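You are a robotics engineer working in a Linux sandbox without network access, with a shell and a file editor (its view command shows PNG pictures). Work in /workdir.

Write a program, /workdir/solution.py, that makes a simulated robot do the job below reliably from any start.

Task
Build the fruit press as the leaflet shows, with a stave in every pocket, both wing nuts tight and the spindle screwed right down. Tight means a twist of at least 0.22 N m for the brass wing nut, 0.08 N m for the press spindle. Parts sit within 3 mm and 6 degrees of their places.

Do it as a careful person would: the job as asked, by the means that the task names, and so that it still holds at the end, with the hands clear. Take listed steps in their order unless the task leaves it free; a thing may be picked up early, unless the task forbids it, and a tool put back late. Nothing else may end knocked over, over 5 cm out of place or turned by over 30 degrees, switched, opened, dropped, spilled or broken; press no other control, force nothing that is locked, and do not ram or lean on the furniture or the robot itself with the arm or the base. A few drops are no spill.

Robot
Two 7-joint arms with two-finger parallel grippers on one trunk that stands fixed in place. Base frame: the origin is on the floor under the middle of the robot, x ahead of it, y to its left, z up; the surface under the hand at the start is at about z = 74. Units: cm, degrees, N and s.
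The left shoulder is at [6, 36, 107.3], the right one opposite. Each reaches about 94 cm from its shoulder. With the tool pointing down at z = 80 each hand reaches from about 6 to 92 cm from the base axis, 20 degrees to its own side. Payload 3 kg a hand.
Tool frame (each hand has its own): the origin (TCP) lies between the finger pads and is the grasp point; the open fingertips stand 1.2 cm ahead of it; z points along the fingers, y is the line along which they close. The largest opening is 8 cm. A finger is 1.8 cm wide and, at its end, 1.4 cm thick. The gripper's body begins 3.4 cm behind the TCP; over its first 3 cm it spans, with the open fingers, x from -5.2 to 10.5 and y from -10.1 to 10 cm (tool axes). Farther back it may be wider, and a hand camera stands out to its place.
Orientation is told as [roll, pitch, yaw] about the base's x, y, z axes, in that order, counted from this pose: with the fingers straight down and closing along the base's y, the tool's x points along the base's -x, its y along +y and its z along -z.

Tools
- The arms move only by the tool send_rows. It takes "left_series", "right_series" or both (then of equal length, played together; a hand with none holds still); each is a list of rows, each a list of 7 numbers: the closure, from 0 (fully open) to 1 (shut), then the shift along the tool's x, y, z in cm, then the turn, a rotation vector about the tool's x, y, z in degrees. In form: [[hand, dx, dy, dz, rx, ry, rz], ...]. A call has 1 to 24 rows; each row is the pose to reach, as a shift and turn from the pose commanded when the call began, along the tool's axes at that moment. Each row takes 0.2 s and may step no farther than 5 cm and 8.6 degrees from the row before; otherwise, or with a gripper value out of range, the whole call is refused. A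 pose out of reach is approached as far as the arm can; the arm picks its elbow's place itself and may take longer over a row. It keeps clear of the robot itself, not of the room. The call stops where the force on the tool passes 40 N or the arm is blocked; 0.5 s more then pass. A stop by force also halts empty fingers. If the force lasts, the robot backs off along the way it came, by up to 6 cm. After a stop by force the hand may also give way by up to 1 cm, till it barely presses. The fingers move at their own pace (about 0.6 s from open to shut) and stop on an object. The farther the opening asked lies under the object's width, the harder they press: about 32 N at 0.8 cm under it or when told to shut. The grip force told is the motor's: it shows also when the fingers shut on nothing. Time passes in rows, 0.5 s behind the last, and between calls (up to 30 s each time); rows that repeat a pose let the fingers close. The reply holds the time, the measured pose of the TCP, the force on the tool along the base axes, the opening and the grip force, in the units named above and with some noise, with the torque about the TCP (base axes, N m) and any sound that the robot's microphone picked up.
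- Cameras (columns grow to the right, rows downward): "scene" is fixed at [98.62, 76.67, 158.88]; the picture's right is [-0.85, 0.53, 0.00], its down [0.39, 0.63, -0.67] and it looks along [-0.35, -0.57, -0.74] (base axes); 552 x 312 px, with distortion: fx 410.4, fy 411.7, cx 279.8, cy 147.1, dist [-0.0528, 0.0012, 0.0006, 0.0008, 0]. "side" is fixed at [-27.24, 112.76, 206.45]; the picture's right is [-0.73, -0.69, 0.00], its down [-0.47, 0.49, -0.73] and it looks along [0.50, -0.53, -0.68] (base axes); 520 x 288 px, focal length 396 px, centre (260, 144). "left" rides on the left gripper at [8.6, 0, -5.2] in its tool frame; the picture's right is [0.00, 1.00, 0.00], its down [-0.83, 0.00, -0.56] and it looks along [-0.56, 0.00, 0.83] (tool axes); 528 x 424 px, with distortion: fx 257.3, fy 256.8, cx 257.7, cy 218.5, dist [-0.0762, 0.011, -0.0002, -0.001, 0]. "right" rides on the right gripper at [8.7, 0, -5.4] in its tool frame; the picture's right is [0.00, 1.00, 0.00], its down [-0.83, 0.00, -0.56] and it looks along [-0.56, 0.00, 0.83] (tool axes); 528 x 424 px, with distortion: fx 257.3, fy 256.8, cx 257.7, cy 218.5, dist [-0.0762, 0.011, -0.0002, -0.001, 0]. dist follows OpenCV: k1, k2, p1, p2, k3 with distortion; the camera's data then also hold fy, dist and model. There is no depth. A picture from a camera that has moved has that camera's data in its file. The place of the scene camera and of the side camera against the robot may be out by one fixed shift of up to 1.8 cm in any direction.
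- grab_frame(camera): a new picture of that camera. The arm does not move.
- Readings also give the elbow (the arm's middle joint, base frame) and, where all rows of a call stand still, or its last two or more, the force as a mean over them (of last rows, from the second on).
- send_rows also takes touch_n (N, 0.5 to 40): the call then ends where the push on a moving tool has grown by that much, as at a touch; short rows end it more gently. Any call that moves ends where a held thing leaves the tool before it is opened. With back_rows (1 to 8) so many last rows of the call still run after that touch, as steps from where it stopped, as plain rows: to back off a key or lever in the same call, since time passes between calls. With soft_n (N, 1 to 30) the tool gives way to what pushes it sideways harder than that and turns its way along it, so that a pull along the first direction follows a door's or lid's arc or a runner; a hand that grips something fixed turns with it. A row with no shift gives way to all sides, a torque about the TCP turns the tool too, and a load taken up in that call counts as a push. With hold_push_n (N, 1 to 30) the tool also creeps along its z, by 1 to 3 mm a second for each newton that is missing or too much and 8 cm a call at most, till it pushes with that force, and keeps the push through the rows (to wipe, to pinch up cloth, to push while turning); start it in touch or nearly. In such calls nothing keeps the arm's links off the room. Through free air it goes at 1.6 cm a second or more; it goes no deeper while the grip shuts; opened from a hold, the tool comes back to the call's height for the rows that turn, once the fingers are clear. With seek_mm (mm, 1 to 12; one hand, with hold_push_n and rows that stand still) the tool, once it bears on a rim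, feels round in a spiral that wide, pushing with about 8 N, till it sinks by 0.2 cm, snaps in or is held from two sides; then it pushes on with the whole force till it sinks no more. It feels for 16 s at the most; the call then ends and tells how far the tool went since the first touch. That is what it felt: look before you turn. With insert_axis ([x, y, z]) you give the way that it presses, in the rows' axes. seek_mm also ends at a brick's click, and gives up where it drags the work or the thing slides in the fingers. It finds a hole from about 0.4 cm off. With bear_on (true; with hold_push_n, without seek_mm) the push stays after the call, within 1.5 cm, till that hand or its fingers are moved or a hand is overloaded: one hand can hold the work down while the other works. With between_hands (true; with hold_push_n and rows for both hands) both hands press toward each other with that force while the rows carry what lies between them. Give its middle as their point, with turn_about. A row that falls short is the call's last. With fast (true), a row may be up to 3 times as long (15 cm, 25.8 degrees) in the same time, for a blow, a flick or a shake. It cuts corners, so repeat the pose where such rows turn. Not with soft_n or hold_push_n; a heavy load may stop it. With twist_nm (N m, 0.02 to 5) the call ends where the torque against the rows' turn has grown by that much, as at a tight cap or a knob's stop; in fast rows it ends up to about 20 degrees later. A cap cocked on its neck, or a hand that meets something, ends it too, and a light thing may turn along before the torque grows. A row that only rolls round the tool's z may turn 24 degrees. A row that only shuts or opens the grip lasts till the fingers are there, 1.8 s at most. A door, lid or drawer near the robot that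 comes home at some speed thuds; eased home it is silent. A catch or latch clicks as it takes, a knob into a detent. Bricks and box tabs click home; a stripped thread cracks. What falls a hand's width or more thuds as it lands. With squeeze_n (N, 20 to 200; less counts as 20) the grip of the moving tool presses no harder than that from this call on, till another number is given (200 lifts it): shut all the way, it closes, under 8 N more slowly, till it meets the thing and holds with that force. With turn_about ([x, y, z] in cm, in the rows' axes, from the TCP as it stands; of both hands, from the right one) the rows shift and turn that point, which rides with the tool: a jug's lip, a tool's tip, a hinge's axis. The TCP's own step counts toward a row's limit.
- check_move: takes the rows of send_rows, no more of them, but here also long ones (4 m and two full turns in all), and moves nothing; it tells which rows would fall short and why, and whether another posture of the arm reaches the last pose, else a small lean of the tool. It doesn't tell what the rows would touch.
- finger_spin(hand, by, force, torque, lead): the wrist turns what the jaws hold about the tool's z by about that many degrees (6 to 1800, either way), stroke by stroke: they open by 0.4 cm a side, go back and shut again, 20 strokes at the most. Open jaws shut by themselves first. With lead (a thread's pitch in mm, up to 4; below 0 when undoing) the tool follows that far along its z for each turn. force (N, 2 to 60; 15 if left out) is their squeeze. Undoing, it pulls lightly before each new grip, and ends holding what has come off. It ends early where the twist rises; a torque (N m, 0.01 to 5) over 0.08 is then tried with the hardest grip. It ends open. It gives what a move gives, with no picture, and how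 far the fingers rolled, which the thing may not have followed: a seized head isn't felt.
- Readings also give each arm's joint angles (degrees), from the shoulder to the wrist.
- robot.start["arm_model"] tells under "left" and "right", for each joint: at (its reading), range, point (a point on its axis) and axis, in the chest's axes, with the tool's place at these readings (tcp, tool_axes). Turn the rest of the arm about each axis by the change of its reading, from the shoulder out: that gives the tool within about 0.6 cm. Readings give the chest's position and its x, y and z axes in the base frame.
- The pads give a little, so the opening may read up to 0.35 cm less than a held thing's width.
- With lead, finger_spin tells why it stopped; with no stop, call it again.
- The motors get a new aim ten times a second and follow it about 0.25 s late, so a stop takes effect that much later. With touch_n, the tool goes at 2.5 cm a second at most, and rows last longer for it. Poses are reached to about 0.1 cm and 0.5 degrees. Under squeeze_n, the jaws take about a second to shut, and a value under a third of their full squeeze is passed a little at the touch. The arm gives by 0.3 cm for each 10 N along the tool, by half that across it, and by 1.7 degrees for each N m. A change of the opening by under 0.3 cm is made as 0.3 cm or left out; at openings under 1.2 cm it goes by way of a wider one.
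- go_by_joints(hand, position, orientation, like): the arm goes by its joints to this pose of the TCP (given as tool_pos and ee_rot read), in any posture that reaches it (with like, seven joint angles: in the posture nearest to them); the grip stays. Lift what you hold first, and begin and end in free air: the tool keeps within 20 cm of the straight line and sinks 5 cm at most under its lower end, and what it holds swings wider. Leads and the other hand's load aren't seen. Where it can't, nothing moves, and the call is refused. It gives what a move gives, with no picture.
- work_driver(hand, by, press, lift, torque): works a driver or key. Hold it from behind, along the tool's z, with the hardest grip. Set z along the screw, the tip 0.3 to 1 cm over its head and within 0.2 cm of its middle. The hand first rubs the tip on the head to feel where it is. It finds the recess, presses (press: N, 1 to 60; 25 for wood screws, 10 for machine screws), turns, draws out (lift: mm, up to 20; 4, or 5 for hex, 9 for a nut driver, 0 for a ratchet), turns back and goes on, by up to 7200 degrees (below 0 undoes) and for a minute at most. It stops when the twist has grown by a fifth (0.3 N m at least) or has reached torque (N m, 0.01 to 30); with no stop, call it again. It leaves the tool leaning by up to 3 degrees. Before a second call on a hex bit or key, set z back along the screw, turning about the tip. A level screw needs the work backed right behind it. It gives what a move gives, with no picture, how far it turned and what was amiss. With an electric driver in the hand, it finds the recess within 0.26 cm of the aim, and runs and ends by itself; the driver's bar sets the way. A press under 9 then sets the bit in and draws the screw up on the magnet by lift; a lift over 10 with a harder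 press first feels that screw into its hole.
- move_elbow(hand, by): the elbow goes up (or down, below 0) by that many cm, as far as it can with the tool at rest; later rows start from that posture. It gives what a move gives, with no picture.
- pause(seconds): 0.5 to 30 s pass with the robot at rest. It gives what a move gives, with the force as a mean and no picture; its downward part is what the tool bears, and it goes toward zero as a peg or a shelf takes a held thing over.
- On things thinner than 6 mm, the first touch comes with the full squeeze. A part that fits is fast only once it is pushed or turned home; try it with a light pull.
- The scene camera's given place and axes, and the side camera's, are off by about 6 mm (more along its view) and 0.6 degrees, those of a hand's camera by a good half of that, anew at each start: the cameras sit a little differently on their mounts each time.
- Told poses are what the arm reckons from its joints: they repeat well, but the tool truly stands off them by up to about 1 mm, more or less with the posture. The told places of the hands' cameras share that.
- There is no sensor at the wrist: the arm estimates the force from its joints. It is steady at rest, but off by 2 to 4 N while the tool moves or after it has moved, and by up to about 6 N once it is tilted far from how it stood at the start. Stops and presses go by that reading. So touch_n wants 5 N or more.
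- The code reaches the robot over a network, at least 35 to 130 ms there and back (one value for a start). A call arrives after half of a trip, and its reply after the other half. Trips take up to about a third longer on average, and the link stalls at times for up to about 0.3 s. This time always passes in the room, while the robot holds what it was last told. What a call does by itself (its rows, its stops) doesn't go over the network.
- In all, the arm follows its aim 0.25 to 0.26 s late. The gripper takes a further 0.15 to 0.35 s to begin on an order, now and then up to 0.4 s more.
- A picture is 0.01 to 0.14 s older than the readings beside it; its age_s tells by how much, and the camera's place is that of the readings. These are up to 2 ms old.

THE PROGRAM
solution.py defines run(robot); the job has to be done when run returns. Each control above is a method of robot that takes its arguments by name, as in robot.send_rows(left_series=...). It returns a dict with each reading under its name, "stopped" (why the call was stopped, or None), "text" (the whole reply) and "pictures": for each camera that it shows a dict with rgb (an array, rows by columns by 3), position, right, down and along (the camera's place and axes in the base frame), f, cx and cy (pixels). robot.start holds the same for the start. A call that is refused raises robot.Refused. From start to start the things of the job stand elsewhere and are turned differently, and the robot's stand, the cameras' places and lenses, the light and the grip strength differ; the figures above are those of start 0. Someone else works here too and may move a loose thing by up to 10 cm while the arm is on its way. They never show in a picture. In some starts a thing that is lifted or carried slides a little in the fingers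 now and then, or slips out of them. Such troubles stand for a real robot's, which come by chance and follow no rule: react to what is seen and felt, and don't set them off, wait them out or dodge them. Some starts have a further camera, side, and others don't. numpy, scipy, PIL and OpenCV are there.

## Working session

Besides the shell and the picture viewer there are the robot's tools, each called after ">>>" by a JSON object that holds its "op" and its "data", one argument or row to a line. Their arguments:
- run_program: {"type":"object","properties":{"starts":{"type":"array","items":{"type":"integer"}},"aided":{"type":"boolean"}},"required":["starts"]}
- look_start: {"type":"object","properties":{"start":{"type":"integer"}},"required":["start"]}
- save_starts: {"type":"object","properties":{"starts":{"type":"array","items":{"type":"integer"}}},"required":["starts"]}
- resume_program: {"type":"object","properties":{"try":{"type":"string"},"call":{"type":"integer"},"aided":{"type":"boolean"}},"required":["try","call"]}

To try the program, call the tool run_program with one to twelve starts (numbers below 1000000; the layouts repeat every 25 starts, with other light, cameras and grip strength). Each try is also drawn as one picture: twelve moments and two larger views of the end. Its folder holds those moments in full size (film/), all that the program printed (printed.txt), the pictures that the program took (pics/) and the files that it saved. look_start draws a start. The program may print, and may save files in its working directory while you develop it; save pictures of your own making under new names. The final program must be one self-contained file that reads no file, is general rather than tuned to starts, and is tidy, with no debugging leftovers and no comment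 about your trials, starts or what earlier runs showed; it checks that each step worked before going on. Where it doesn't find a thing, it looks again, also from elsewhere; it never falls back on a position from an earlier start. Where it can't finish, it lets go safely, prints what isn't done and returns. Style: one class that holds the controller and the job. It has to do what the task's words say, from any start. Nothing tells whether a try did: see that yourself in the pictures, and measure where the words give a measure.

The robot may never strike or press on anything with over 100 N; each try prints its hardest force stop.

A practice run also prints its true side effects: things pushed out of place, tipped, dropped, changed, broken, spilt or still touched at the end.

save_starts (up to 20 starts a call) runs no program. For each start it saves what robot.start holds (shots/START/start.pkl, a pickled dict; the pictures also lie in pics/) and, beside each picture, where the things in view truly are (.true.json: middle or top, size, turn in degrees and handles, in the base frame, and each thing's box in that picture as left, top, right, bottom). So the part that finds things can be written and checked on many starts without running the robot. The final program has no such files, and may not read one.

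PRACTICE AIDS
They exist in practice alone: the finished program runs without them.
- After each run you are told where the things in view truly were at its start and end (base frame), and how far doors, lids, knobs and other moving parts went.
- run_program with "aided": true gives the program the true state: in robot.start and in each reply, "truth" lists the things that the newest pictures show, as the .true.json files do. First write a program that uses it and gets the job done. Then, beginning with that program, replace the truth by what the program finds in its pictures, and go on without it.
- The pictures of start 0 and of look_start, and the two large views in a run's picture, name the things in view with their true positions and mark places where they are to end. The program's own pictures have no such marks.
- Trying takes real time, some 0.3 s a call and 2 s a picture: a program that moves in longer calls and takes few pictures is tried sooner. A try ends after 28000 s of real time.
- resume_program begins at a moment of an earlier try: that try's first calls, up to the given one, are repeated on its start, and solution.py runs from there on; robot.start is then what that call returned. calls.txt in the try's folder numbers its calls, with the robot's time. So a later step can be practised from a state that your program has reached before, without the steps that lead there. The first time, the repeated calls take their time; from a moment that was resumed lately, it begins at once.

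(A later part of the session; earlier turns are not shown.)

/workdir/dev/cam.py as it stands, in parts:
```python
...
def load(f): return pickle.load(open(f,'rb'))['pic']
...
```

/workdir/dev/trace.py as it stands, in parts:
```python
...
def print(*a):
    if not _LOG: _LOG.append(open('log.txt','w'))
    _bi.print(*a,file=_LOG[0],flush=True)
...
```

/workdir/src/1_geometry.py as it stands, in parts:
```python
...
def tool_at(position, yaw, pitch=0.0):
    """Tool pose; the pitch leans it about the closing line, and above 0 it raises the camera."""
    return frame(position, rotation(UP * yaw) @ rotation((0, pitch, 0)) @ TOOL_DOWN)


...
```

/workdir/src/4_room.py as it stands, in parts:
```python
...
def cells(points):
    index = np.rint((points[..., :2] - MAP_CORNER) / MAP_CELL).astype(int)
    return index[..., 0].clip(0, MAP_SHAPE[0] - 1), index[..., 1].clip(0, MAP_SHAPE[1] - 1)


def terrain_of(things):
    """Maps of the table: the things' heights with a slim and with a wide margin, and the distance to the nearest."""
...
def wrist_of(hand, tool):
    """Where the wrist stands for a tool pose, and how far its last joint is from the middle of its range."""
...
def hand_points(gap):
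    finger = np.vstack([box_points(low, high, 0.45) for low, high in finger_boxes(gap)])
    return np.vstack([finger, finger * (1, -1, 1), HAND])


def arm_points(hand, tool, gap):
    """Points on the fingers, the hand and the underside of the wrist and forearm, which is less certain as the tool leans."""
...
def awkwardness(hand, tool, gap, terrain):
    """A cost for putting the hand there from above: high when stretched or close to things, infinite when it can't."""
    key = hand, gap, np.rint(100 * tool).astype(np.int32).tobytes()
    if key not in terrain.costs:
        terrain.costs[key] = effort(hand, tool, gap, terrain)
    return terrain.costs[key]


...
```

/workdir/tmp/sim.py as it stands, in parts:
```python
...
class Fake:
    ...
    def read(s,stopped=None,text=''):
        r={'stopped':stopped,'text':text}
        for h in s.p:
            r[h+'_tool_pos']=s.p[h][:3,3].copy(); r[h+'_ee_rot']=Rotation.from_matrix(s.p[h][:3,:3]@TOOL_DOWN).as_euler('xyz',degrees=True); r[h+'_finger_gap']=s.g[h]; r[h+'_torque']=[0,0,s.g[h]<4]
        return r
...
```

```bash
cd /workdir && for s in 83 84 90; do echo "--- $s"; sed -n '/STATE prepare_pan/,$p' runs/056_start$s/log.txt | grep  "CASE\|DRAG\|!!\|Traceback\|lower left" | cut -c1-170 | sed 's/^ *//; s/  */ /g; s/err .*\] c/c/; s/ M\[.*//' ; done
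```

```text
--- 83
DRAG beam at [ 91.42 -39.79 74. -223.96 0. ] right [ 85.66 -34.24 76.79 15. 15. ] [-7. 0. 0.]
lower left -0.02 c141 t283.3 r [ 85.68 -34.25 76.07 15. 15.1 ] F[1.3, -0.6, 0.9]
CASE beam None 0 the beam did not follow the fingers [ 91.42 -39.79 74. -223.96 0. ] v 40
CASE found True [ 96.49 -35.18 74. -221.21 0. ]
DRAG beam at [ 96.49 -35.18 74. -221.21 0. ] right [ 90.47 -29.91 76.88 -225. 45. ] [-13. 0. 0.]
lower left 0.71 c167 t335.6 r [ 90.51 -29.87 76.89 -224.96 44.9 ] F[2.3, 1.1, 1.1]
CASE beam None 44 ok [ 96.49 -35.18 74. -221.21 0. ] [ 87.63 -35.17 74. -216.77 0. ] v 46
DRAG plate at [80.58 44.47 74. 0. 0. ] left [ 84.08 44.47 76.89 -15. 30. ] [-0. -4. 0.]
lower left 0.98 c185 t384.0 l [ 84.08 44.45 77.17 -14.8 30. ] F[-1.3, 0.2, 2.4]
CASE plate None 29 ok [80.58 44.47 74. 0. 0. ] [80.4 41.23 74. 0. 0. ] v 49
DRAG plate at [80.4 41.23 74. 0. 0. ] left [ 80.4 44.73 76.88 -255. 45. ] [-1.04 3.86 0. ]
lower left 0.76 c202 t424.7 l [ 80.45 44.76 76.94 -255.17 45.1 ] F[-0.9, -1.5, 2.2]
CASE plate None 44 ok [80.4 41.23 74. 0. 0. ] [80.14 42.41 74. 0. 0. ] v 52
DRAG drain at [76.21 31.64 74. 0. 0. ] NONE
CASE drain None 29 the drain is boxed in [76.21 31.64 74. 0. 0. ] v 52
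CASE found True [76.19 31.65 74. 0. 0. ]
DRAG hoop at [ 79.76 -18.78 74. -0.26 0. ] right [ 85.36 -18.81 77.19 15. 30. ] [-1.04 3.86 0. ]
lower left 0.71 c228 t492.9 r [ 85.29 -18.78 77.2 15.1 29.8 ] F[3.0, 0.0, 1.3]
CASE hoop None 29 ok [ 79.76 -18.78 74. -0.26 0. ] [ 79.24 -15.63 74. 2.87 0. ] v 58
DRAG hoop at [ 79.24 -15.63 74. 2.87 0. ] right [ 73.65 -15.91 76.9 60. 0. ] [-1.04 3.86 0. ]
lower left 0.72 c244 t528.2 r [ 73.62 -15.87 76.92 60. 0.22] F[1.5, -0.9, 1.3]
CASE hoop None 0 ok [ 79.24 -15.63 74. 2.87 0. ] [ 78.32 -12.04 74. 2.06 0. ] v 61
DRAG first nut at [ 61.67 -21.11 74. -182.81 0. ] right [ 61.67 -21.11 77.54 45. 30. ] [-2. 3.46 0. ]
lower left 0.16 c260 t561.3 r [ 61.79 -21.14 77. 44.95 30.2 ] F[2.5, -1.6, 4.5]
CASE first nut None 29 ok [ 61.67 -21.11 74. -182.81 0. ] [ 60.15 -18.46 74. -144.66 0. ] v 64
DRAG second nut at [ 65.63 -26.77 74. -245.7 0. ] right [ 65.63 -26.77 77.53 -30. 45. ] [-1.04 3.86 0. ]
lower left -0.04 c277 t596.9 r [ 65.63 -26.79 76.79 -30.07 44.9 ] F[0.7, -3.6, 2.0]
CASE second nut None 44 the second nut did not follow the fingers [ 65.63 -26.77 74. -245.7 0. ] v 67
CASE found True [ 64.89 -24.67 74. -229.49 0. ]
DRAG second nut at [ 64.89 -24.67 74. -229.49 0. ] right [ 64.89 -24.67 77.5 -45. 52. ] [1.04 3.86 0. ]
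lower left -0.02 c302 t650.0 r [ 64.93 -24.64 76.78 -45.04 52. ] F[1.7, -3.9, 1.9]
CASE second nut None 50 ok [ 64.89 -24.67 74. -229.49 0. ] [ 64.45 -23.36 74. -249.7 0. ] v 73
DRAG spindle at [ 64.17 -7.75 75.19 -163.17 90. ] right [63.3 -4.88 77.01 75. 0. ] [-4. 0. 0.]
lower left 1.26 c317 t679.7 r [63.41 -4.87 77.57 75.1 0.32] F[2.2, -1.6, 1.9]
CASE spindle 1 0 the spindle did not follow the fingers [ 64.17 -7.75 75.19 -163.17 90. ] v 76
CASE found True [ 63.72 -7.22 75.19 -159.91 90. ]
DRAG spindle at [ 63.72 -7.22 75.19 -159.91 90. ] right [58.74 -2.33 76.99 75. 0. ] [-3.86 -1.04 0. ]
lower left 0.50 c342 t735.2 r [58.75 -2.28 76.79 74.9 0.3 ] F[1.9, -0.5, 1.2]
CASE spindle 2 0 ok [ 63.72 -7.22 75.19 -159.91 90. ] [ 60.05 -8.28 75.19 -160.01 90. ] v 82
DRAG spindle at [ 60.05 -8.28 75.19 -160.01 90. ] right [60.71 -1.33 77.28 0. 30. ] [3.86 1.04 0. ]
lower left 0.35 c358 t775.1 r [60.71 -1.4 76.93 0.05 29.6 ] F[2.3, -0.4, 1.5]
CASE spindle 3 29 ok [ 60.05 -8.28 75.19 -160.01 90. ] [ 64.03 -7.19 75.19 -159.95 90. ] v 85
DRAG spindle at [ 64.03 -7.19 75.19 -159.95 90. ] right [ 62.21 -2.21 77.86 -195. 45. ] [-3.86 -1.04 0. ]
lower left 0.70 c373 t808.6 r [ 62.14 -2.2 77.86 -195. 44.9 ] F[3.0, 0.7, 1.3]
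CASE spindle 0 44 ok [ 64.03 -7.19 75.19 -159.95 90. ] [ 61.65 -8.25 75.19 -159.93 90. ] v 88
--- 84
DRAG beam at [ 60.57 -48.95 74. 8.97 0. ] right [ 60.57 -48.95 77.6 30. 0. ] [-1.04 -3.86 0. ]
lower left 0.77 c100 t188.9 r [ 60.64 -48.96 77.67 30.1 0.1 ] F[-1.0, 1.6, -0.1]
CASE beam None 0 ok [ 60.57 -48.95 74. 8.97 0. ] [ 59.84 -52.32 74. 16.92 0. ] v 32
DRAG beam at [ 59.84 -52.32 74. 16.92 0. ] right [ 59.84 -52.32 77.88 30. 45. ] [-1.04 -3.86 0. ]
lower left 0.78 c116 t220.2 r [ 59.82 -52.35 77.96 29.99 45. ] F[-0.5, 1.2, 2.0]
CASE beam None 44 ok [ 59.84 -52.32 74. 16.92 0. ] [ 58.78 -56.01 74. 20.96 0. ] v 35
DRAG plate at [80.14 39.45 74. 0. 0. ] left [83.64 39.45 76.89 0. 30. ] [-0. -4. 0.]
lower left 0.85 c133 t263.9 l [83.59 39.59 77.04 0.05 29.7 ] F[0.7, 0.9, 0.7]
CASE plate None 29 ok [80.14 39.45 74. 0. 0. ] [80.39 35.83 74. 0. 0. ] v 38
DRAG plate at [80.39 35.83 74. 0. 0. ] left [ 77.92 38.31 76.88 -255. 45. ] [-4. 0. 0.]
lower left 0.62 c150 t304.8 l [ 77.93 38.35 76.8 -254.83 45.1 ] F[0.8, 0.4, 3.0]
CASE plate None 44 ok [80.39 35.83 74. 0. 0. ] [77.87 35.64 74. 0. 0. ] v 41
DRAG drain at [78.62 22.96 74. 0. 0. ] left [ 81.92 22.96 75.9 -165. 35. ] [-1.04 -3.86 0. ]
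!! 165 send_rows ['the left forearm leant on something, up to 43 N', 'hardest press of base, trunk or arm so far: 43 N', 'stopped in row 18 (left hand): the arm was
lower left 1.87 c165 t341.7 l [ 82.47 22.82 77.07 -165.05 35.8 ] F[1.8, -1.0, 0.1]
!! 166 send_rows ['the left forearm leant on something, up to 9 N', 'hardest press of base, trunk or arm so far: 43 N']
!! 167 send_rows ['hardest press of base, trunk or arm so far: 43 N']
!! 168 send_rows ['hardest press of base, trunk or arm so far: 43 N']
!! 169 send_rows ['hardest press of base, trunk or arm so far: 43 N']
!! 170 send_rows ['hardest press of base, trunk or arm so far: 43 N']
!! 172 send_rows ['hardest press of base, trunk or arm so far: 43 N']
!! 173 send_rows ['hardest press of base, trunk or arm so far: 43 N']
!! 175 send_rows ['hardest press of base, trunk or arm so far: 43 N']
!! 176 send_rows ['hardest press of base, trunk or arm so far: 43 N']
CASE drain None 29 ok [78.62 22.96 74. 0. 0. ] [78.63 22.97 74. 0. 0. ] v 44
DRAG hoop at [ 76.43 -27.47 74. -217.14 0. ] right [ 71.96 -24.09 77.19 60. 30. ] [-2.83 -2.83 0. ]
!! 178 send_rows ['hardest press of base, trunk or arm so far: 43 N']
!! 179 send_rows ['hardest press of base, trunk or arm so far: 43 N']
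!! 180 send_rows ['hardest press of base, trunk or arm so far: 43 N']
!! 181 send_rows ['hardest press of base, trunk or arm so far: 43 N']
!! 182 send_rows ['hardest press of base, trunk or arm so far: 43 N', "stopped in row 19 (right hand): the force on the tool changed by as much as was asked; the co
lower left 0.76 c182 t386.9 r [ 71.99 -24.17 77.25 60.05 29.9 ] F[0.1, 0.4, -0.8]
!! 183 send_rows ['hardest press of base, trunk or arm so far: 43 N']
!! 184 send_rows ['hardest press of base, trunk or arm so far: 43 N']
!! 185 send_rows ['hardest press of base, trunk or arm so far: 43 N']
!! 186 send_rows ['hardest press of base, trunk or arm so far: 43 N']
!! 187 send_rows ['hardest press of base, trunk or arm so far: 43 N']
!! 189 send_rows ['hardest press of base, trunk or arm so far: 43 N']
!! 190 send_rows ['hardest press of base, trunk or arm so far: 43 N']
!! 192 send_rows ['hardest press of base, trunk or arm so far: 43 N']
!! 193 send_rows ['hardest press of base, trunk or arm so far: 43 N']
CASE hoop None 29 ok [ 76.43 -27.47 74. -217.14 0. ] [ 74.08 -29.7 74. -216.61 0. ] v 47
DRAG hoop at [ 74.08 -29.7 74. -216.61 0. ] right [ 69.58 -26.36 76.9 60. 0. ] [-0. -4. 0.]
!! 195 send_rows ['hardest press of base, trunk or arm so far: 43 N']
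!! 196 send_rows ['hardest press of base, trunk or arm so far: 43 N']
!! 197 send_rows ['hardest press of base, trunk or arm so far: 43 N', "stopped in row 18 (right hand): the force on the tool changed by as much as was asked; the co
lower left 0.77 c197 t421.9 r [ 69.59 -26.33 76.97 60.1 0.2 ] F[-1.8, 1.1, 0.8]
!! 198 send_rows ['hardest press of base, trunk or arm so far: 43 N']
!! 199 send_rows ['hardest press of base, trunk or arm so far: 43 N']
!! 200 send_rows ['hardest press of base, trunk or arm so far: 43 N']
!! 201 send_rows ['hardest press of base, trunk or arm so far: 43 N']
!! 202 send_rows ['hardest press of base, trunk or arm so far: 43 N']
!! 204 send_rows ['hardest press of base, trunk or arm so far: 43 N']
!! 205 send_rows ['hardest press of base, trunk or arm so far: 43 N']
!! 207 send_rows ['hardest press of base, trunk or arm so far: 43 N']
!! 208 send_rows ['hardest press of base, trunk or arm so far: 43 N']
CASE hoop None 0 ok [ 74.08 -29.7 74. -216.61 0. ] [ 74.18 -33.51 74. -215.74 0. ] v 50
DRAG first nut at [ 60.41 -32.32 74. 58.14 0. ] right [ 60.41 -32.32 77.54 45. 30. ] [-3.46 -2. 0. ]
!! 210 send_rows ['hardest press of base, trunk or arm so far: 43 N']
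!! 211 send_rows ['hardest press of base, trunk or arm so far: 43 N']
!! 212 send_rows ['hardest press of base, trunk or arm so far: 43 N']
!! 213 send_rows ['hardest press of base, trunk or arm so far: 43 N']
lower left -0.04 c213 t454.4 r [ 60.39 -32.29 76.8 45.1 30. ] F[-0.6, -1.3, 0.2]
!! 214 send_rows ['hardest press of base, trunk or arm so far: 43 N', 'stopped in row 7 (right hand): the force on the tool passed its limit at 40 N (the readings a
!! 215 send_rows ['hardest press of base, trunk or arm so far: 43 N']
!! 216 send_rows ['hardest press of base, trunk or arm so far: 43 N']
!! 217 send_rows ['hardest press of base, trunk or arm so far: 43 N']
!! 218 send_rows ['hardest press of base, trunk or arm so far: 43 N']
!! 220 send_rows ['hardest press of base, trunk or arm so far: 43 N']
!! 221 send_rows ['hardest press of base, trunk or arm so far: 43 N']
!! 223 send_rows ['hardest press of base, trunk or arm so far: 43 N']
!! 224 send_rows ['hardest press of base, trunk or arm so far: 43 N']
CASE first nut None 29 ok [ 60.41 -32.32 74. 58.14 0. ] [ 59.27 -33.83 74. 45.85 0. ] v 53
DRAG second nut at [ 51.65 -33.97 74. 88.93 0. ] right [ 51.65 -33.97 77.53 -45. 45. ] [-3.46 2. 0. ]
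!! 226 send_rows ['hardest press of base, trunk or arm so far: 43 N']
!! 227 send_rows ['hardest press of base, trunk or arm so far: 43 N']
!! 228 send_rows ['hardest press of base, trunk or arm so far: 43 N']
!! 229 send_rows ['hardest press of base, trunk or arm so far: 43 N']
!! 230 send_rows ['hardest press of base, trunk or arm so far: 43 N']
lower left 0.02 c230 t489.8 r [ 51.64 -33.95 76.85 -44.73 44.9 ] F[0.4, 1.8, 1.7]
!! 231 send_rows ['hardest press of base, trunk or arm so far: 43 N', 'stopped in row 2 (right hand): the force on the tool passed its limit at 40 N (the readings a
!! 232 send_rows ['hardest press of base, trunk or arm so far: 43 N']
!! 233 send_rows ['hardest press of base, trunk or arm so far: 43 N']
!! 234 send_rows ['hardest press of base, trunk or arm so far: 43 N']
!! 235 send_rows ['hardest press of base, trunk or arm so far: 43 N']
!! 237 send_rows ['hardest press of base, trunk or arm so far: 43 N']
!! 238 send_rows ['hardest press of base, trunk or arm so far: 43 N']
!! 240 send_rows ['hardest press of base, trunk or arm so far: 43 N']
!! 241 send_rows ['hardest press of base, trunk or arm so far: 43 N']
CASE second nut None 44 ok [ 51.65 -33.97 74. 88.93 0. ] [ 51.35 -33.52 74. -263.21 0. ] v 56
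DRAG second nut at [ 51.35 -33.52 74. -263.21 0. ] right [ 51.35 -33.52 77.5 -60. 52. ] [-3.86 1.04 0. ]
!! 243 send_rows ['hardest press of base, trunk or arm so far: 43 N']
!! 244 send_rows ['hardest press of base, trunk or arm so far: 43 N']
!! 245 send_rows ['hardest press of base, trunk or arm so far: 43 N']
!! 246 send_rows ['hardest press of base, trunk or arm so far: 43 N']
!! 247 send_rows ['hardest press of base, trunk or arm so far: 43 N']
lower left -0.02 c247 t523.6 r [ 51.35 -33.54 76.78 -59.8 51.9 ] F[1.8, 2.2, 1.7]
!! 248 send_rows ['hardest press of base, trunk or arm so far: 43 N']
!! 249 send_rows ['hardest press of base, trunk or arm so far: 43 N']
!! 250 send_rows ['hardest press of base, trunk or arm so far: 43 N']
!! 251 send_rows ['hardest press of base, trunk or arm so far: 43 N']
!! 252 send_rows ['hardest press of base, trunk or arm so far: 43 N']
!! 254 send_rows ['hardest press of base, trunk or arm so far: 43 N']
!! 255 send_rows ['hardest press of base, trunk or arm so far: 43 N']
!! 257 send_rows ['hardest press of base, trunk or arm so far: 43 N']
!! 258 send_rows ['hardest press of base, trunk or arm so far: 43 N']
CASE second nut None 50 ok [ 51.35 -33.52 74. -263.21 0. ] [ 47.96 -31.88 74. -234.91 0. ] v 59
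DRAG spindle at [ 53.03 -27.3 75.19 -153.95 90. ] right [ 51.71 -24.6 77.01 15. 0. ] [-1.81 6.76 0. ]
!! 260 send_rows ['hardest press of base, trunk or arm so far: 43 N']
!! 261 send_rows ['hardest press of base, trunk or arm so far: 43 N']
!! 262 send_rows ['hardest press of base, trunk or arm so far: 43 N']
!! 263 send_rows ['hardest press of base, trunk or arm so far: 43 N', "stopped in row 12 (right hand): the force on the tool changed by as much as was asked; the co
lower left 1.30 c263 t553.7 r [ 51.76 -24.57 77.61 15. 0.1 ] F[-0.6, 0.2, 0.5]
!! 264 send_rows ['hardest press of base, trunk or arm so far: 43 N']
!! 265 send_rows ['hardest press of base, trunk or arm so far: 43 N']
!! 266 send_rows ['hardest press of base, trunk or arm so far: 43 N']
!! 267 send_rows ['hardest press of base, trunk or arm so far: 43 N']
!! 268 send_rows ['hardest press of base, trunk or arm so far: 43 N']
!! 270 send_rows ['hardest press of base, trunk or arm so far: 43 N']
!! 271 send_rows ['hardest press of base, trunk or arm so far: 43 N']
!! 273 send_rows ['hardest press of base, trunk or arm so far: 43 N']
!! 274 send_rows ['hardest press of base, trunk or arm so far: 43 N']
CASE spindle 1 0 ok [ 53.03 -27.3 75.19 -153.95 90. ] [ 51.37 -20.48 75.19 -153.91 90. ] v 62
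DRAG spindle at [ 51.37 -20.48 75.19 -153.91 90. ] right [ 45.9 -16.14 76.99 75. 0. ] [-1.04 3.86 0. ]
!! 276 send_rows ['hardest press of base, trunk or arm so far: 43 N']
!! 277 send_rows ['hardest press of base, trunk or arm so far: 43 N']
!! 278 send_rows ['hardest press of base, trunk or arm so far: 43 N', "stopped in row 19 (right hand): the force on the tool changed by as much as was asked; the co
lower left 0.59 c278 t588.4 r [ 45.91 -16.13 76.88 75.2 0.14] F[-0.9, 1.4, 0.1]
!! 279 send_rows ['hardest press of base, trunk or arm so far: 43 N']
!! 280 send_rows ['hardest press of base, trunk or arm so far: 43 N']
!! 281 send_rows ['hardest press of base, trunk or arm so far: 43 N']
!! 282 send_rows ['hardest press of base, trunk or arm so far: 43 N']
!! 283 send_rows ['hardest press of base, trunk or arm so far: 43 N']
!! 285 send_rows ['hardest press of base, trunk or arm so far: 43 N']
!! 286 send_rows ['hardest press of base, trunk or arm so far: 43 N']
!! 288 send_rows ['hardest press of base, trunk or arm so far: 43 N']
!! 289 send_rows ['hardest press of base, trunk or arm so far: 43 N']
CASE spindle 2 0 ok [ 51.37 -20.48 75.19 -153.91 90. ] [ 50.07 -16.92 75.19 -154.45 90. ] v 65
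DRAG spindle at [ 50.07 -16.92 75.19 -154.45 90. ] right [50.06 -9.94 77.28 60. 30. ] [ 3.46 -2. 0. ]
!! 291 send_rows ['hardest press of base, trunk or arm so far: 43 N']
!! 292 send_rows ['hardest press of base, trunk or arm so far: 43 N']
!! 293 send_rows ['hardest press of base, trunk or arm so far: 43 N']
!! 294 send_rows ['hardest press of base, trunk or arm so far: 43 N', "stopped in row 21 (right hand): the force on the tool changed by as much as was asked; the co
lower left 0.43 c294 t625.9 r [50.05 -9.89 77.01 59.95 29.9 ] F[0.3, 1.0, 1.5]
!! 295 send_rows ['hardest press of base, trunk or arm so far: 43 N']
!! 296 send_rows ['hardest press of base, trunk or arm so far: 43 N']
!! 297 send_rows ['hardest press of base, trunk or arm so far: 43 N']
!! 298 send_rows ['hardest press of base, trunk or arm so far: 43 N']
!! 299 send_rows ['hardest press of base, trunk or arm so far: 43 N']
!! 301 send_rows ['hardest press of base, trunk or arm so far: 43 N']
!! 302 send_rows ['hardest press of base, trunk or arm so far: 43 N']
!! 304 send_rows ['hardest press of base, trunk or arm so far: 43 N']
!! 305 send_rows ['hardest press of base, trunk or arm so far: 43 N']
CASE spindle 3 29 ok [ 50.07 -16.92 75.19 -154.45 90. ] [ 53.55 -18.51 75.19 -154.71 90. ] v 68
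DRAG spindle at [ 53.55 -18.51 75.19 -154.71 90. ] right [ 51.29 -13.72 77.86 -210. 45. ] [-2.83 -2.83 0. ]
!! 307 send_rows ['hardest press of base, trunk or arm so far: 43 N']
!! 308 send_rows ['hardest press of base, trunk or arm so far: 43 N']
!! 309 send_rows ['hardest press of base, trunk or arm so far: 43 N', "stopped in row 18 (right hand): the force on the tool changed by as much as was asked; the co
lower left 0.70 c309 t658.7 r [ 51.29 -13.74 77.86 -209.94 45.1 ] F[-1.1, -1.1, 0.1]
!! 310 send_rows ['hardest press of base, trunk or arm so far: 43 N']
!! 311 send_rows ['hardest press of base, trunk or arm so far: 43 N']
!! 312 send_rows ['hardest press of base, trunk or arm so far: 43 N']
!! 313 send_rows ['hardest press of base, trunk or arm so far: 43 N']
!! 314 send_rows ['hardest press of base, trunk or arm so far: 43 N']
!! 315 send_rows ['hardest press of base, trunk or arm so far: 43 N']
!! 317 send_rows ['hardest press of base, trunk or arm so far: 43 N']
!! 318 send_rows ['hardest press of base, trunk or arm so far: 43 N']
!! 320 send_rows ['hardest press of base, trunk or arm so far: 43 N']
!! 321 send_rows ['hardest press of base, trunk or arm so far: 43 N']
CASE spindle 0 44 ok [ 53.55 -18.51 75.19 -154.71 90. ] [ 51.55 -20.86 75.19 -155.49 90. ] v 71
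--- 90
DRAG beam at [ 76.97 -46.5 74. 13.54 0. ] right [ 76.97 -46.5 77.6 30. 0. ] [-1.04 -3.86 0. ]
lower left 0.69 c121 t235.8 r [ 76.99 -46.53 77.59 30.3 0.22] F[-0.7, 0.2, 4.3]
CASE beam None 0 ok [ 76.97 -46.5 74. 13.54 0. ] [ 76.12 -49.81 74. 21.52 0. ] v 36
DRAG beam at [ 76.12 -49.81 74. 21.52 0. ] right [ 76.12 -49.81 77.88 75. 45. ] [-1.04 -3.86 0. ]
lower left 0.68 c136 t266.6 r [ 76.12 -49.78 77.86 75. 44.9 ] F[2.1, 0.2, 1.0]
CASE beam None 44 ok [ 76.12 -49.81 74. 21.52 0. ] [ 75.61 -52.47 74. 13.91 0. ] v 39
DRAG plate at [82.41 43.36 74. 0. 0. ] left [ 85.91 43.36 76.89 -15. 30. ] [-2. -3.46 0. ]
lower left 1.07 c154 t308.8 l [ 85.87 43.4 77.26 -15.05 29.7 ] F[-0.2, -1.3, 2.1]
CASE plate None 29 ok [82.41 43.36 74. 0. 0. ] [80.66 40.21 74. 0. 0. ] v 42
DRAG plate at [80.66 40.21 74. 0. 0. ] left [ 80.66 43.71 76.88 -255. 45. ] [-2.83 2.83 0. ]
lower left 0.82 c171 t351.6 l [ 80.71 43.76 77. -254.87 45.1 ] F[-1.2, -2.5, 3.3]
CASE plate None 44 ok [80.66 40.21 74. 0. 0. ] [78.58 41.82 74. 0. 0. ] v 45
DRAG drain at [81.14 27.85 74. 0. 0. ] left [ 83.48 30.18 75.9 -135. 35. ] [-1.04 3.86 0. ]
lower left 0.86 c186 t389.6 l [ 83.49 30.1 76.06 -134.84 35. ] F[-2.5, -1.2, 0.6]
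CASE drain None 29 ok [81.14 27.85 74. 0. 0. ] [80.59 31.33 74. 0. 0. ] v 48
DRAG hoop at [ 82.65 -26.54 74. 9.9 0. ] right [ 88.17 -25.57 77.19 15. 30. ] [-1.04 3.86 0. ]
lower left 0.68 c204 t433.6 r [ 88.21 -25.56 77.17 15. 29.7 ] F[-1.0, 0.8, 0.9]
CASE hoop None 29 ok [ 82.65 -26.54 74. 9.9 0. ] [ 82.14 -23.44 74. 15.16 0. ] v 51
DRAG hoop at [ 82.14 -23.44 74. 15.16 0. ] right [ 77.28 -20.65 76.9 60. 0. ] [-1.04 3.86 0. ]
lower left 0.69 c220 t468.9 r [ 77.29 -20.61 76.89 60.3 0.1 ] F[-0.3, 0.0, 0.9]
CASE hoop None 0 ok [ 82.14 -23.44 74. 15.16 0. ] [ 81.16 -19.91 74. 14.49 0. ] v 54
DRAG first nut at [ 68.97 -28.59 74. 86.46 0. ] right [ 68.97 -28.59 77.54 45. 30. ] [-3.46 2. 0. ]
lower left 0.11 c236 t501.4 r [ 68.99 -28.51 76.95 44.9 30.1 ] F[-1.7, 0.9, 5.0]
CASE first nut None 29 ok [ 68.97 -28.59 74. 86.46 0. ] [ 66.65 -26.98 74. 83.17 0. ] v 57
DRAG second nut at [ 53.25 -38.73 74. 71.18 0. ] right [ 53.25 -38.73 77.53 60. 45. ] [0. 4. 0.]
lower left 0.02 c252 t533.6 r [ 53.24 -38.67 76.85 60. 44.7 ] F[0.3, 1.2, 0.3]
CASE second nut None 44 ok [ 53.25 -38.73 74. 71.18 0. ] [ 52.95 -36.19 74. 71.07 0. ] v 60
DRAG second nut at [ 52.95 -36.19 74. 71.07 0. ] right [ 52.95 -36.19 77.5 60. 52. ] [0. 4. 0.]
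lower left -0.02 c267 t565.3 r [ 52.95 -36.12 76.78 60.02 52. ] F[1.1, 1.6, -0.7]
CASE second nut None 50 the second nut did not follow the fingers [ 52.95 -36.19 74. 71.07 0. ] v 63
!! 302 send_rows ['heard: thud']
CASE found True [ 66.66 -26.98 74. -9.93 0. ]
DRAG spindle at [ 58.64 -21.27 75.19 -144.59 90. ] right [ 56.9 -18.82 77.01 30. 0. ] [-2. 3.46 0. ]
lower left 1.25 c321 t662.9 r [ 56.93 -18.8 77.56 30.1 0.1 ] F[-0.5, 0.8, 0.6]
CASE spindle 1 0 ok [ 58.64 -21.27 75.19 -144.59 90. ] [ 56.88 -17.68 75.19 -144.06 90. ] v 78
DRAG spindle at [ 56.88 -17.68 75.19 -144.06 90. ] right [ 50.75 -14.34 76.99 75. 0. ] [0. 4. 0.]
lower left 0.49 c336 t696.0 r [ 50.65 -14.37 76.78 75. 0.1 ] F[-0.7, -0.4, 0.0]
CASE spindle 2 0 ok [ 56.88 -17.68 75.19 -144.06 90. ] [ 56.79 -13.93 75.19 -144.49 90. ] v 81
DRAG spindle at [ 56.79 -13.93 75.19 -144.49 90. ] right [55.57 -7.06 77.28 0. 30. ] [3.86 1.04 0. ]
lower left 0.42 c352 t736.1 r [55.57 -7.13 77. 0.25 29.9 ] F[1.0, 1.6, 1.4]
CASE spindle 3 29 ok [ 56.79 -13.93 75.19 -144.49 90. ] [ 58.67 -13.34 75.19 -144.52 90. ] v 84
DRAG spindle at [ 58.67 -13.34 75.19 -144.52 90. ] right [ 55.6 -9.03 77.86 -195. 45. ] [3.86 1.04 0. ]
lower left 0.74 c367 t768.3 r [ 55.63 -9.03 77.9 -195. 44.8 ] F[0.2, 1.9, 1.9]
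CASE spindle 0 44 the spindle did not follow the fingers [ 58.67 -13.34 75.19 -144.52 90. ] v 87
CASE found True [ 59.38 -13.14 75.19 -144.41 90. ]
```

```bash
cd /workdir && grep -l "leant" runs/*/log.txt 2>/dev/null; grep -h -A1 "DRAG" runs/054_start8[59]/log.txt | grep "lower left" | cut -c1-24 | tr '\n' ' '; echo; cat > tmp/d6.py <<'E'
exec(open('/workdir/dev/off.py').read())
d=pickle.load(open(glob.glob('runs/056_start84/v041*')[0],'rb')); th=d['things']
T=terrain_of([t for n,t in th.items() if n!='drain'])
for z in (75.9,77.07):
    tool=tool_at((81.92 if z<76 else 82.47,22.9,z),-165,35); P=arm_points('left',tool,0.0); c=P[:,2]-T.slim[cells(P)]; n=len(hand_points(0.0))
    k=n+np.argmin(c[n:]); cw=P[:,2]-T.wide[cells(P)]
    print(z,'wrist',wrist_of('left',tool),'forearm clear',c[n:].min(),P[k],'wide',cw[n:].min(),'hand',c[200:n].min(), awkwardness('left',tool,0.0,T))
print(d['read']['left_elbow'],d['read']['left_joint angles'])
d=pickle.load(open(glob.glob('runs/056_start84/v042*')[0],'rb')); print(d['read']['left_elbow'],d['read']['left_joint angles'])
E
python3 tmp/d6.py; sed -n 160,168p runs/056_start84/calls.txt | cut -c1-250
```

```text
runs/034_start11/log.txt
runs/056_start84/log.txt

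75.9 wrist (array([63.627, 23.785, 88.958]), -95.56908604811218) forearm clear 1.921067659602386 [61.263 24.589 85.421] wide 0.7191170136172502 hand 0.40079875413726995 0.19765950069406749
77.07 wrist (array([64.147, 23.696, 90.091]), -96.2245784267613) forearm clear 3.5548458667393277 [60.961 24.777 87.055] wide 1.822880715168509 hand 1.5707987541372574 0.20038022622506782
[31.42, 41.67, 127.1] [-20.4, 39.2, 24.9, 96.6, -33.2, 40.3, -128.2]
[36.59, 31.6, 117.81] [7.2, 56.6, 4.1, 58.5, -0.5, 76.8, 14.8]
160 322.9 s send_rows
161 323.7 s send_rows
162 323.7 s grab_frame
163 336.1 s send_rows
164 337.6 s send_rows
165 341.7 s send_rows
166 343.0 s send_rows
167 344.5 s send_rows
168 348.4 s send_rows
```

```bash
cd /workdir; ls; wc -l src/*.py; cat mk.sh
```

```text
__pycache__
dev
mk.sh
pics
runs
shots
solution.py
src
start0
tmp
    96 src/1_geometry.py
   281 src/2_shapes.py
   287 src/3_vision.py
   147 src/4_room.py
   151 src/5_arms.py
   323 src/6_eyes.py
   248 src/7_handling.py
   307 src/8_job.py
    34 src/9_main.py
  1874 total
#!/bin/bash
# mk.sh [experiment]: builds solution.py; with an experiment file adds tracing
cd /workdir; if [ -z "$1" ]; then cat src/[0-9]*.py > solution.py; else cat src/[0-9]*.py dev/trace.py "$@" > solution.py; fi; python3 -m py_compile solution.py && wc -l solution.py
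```

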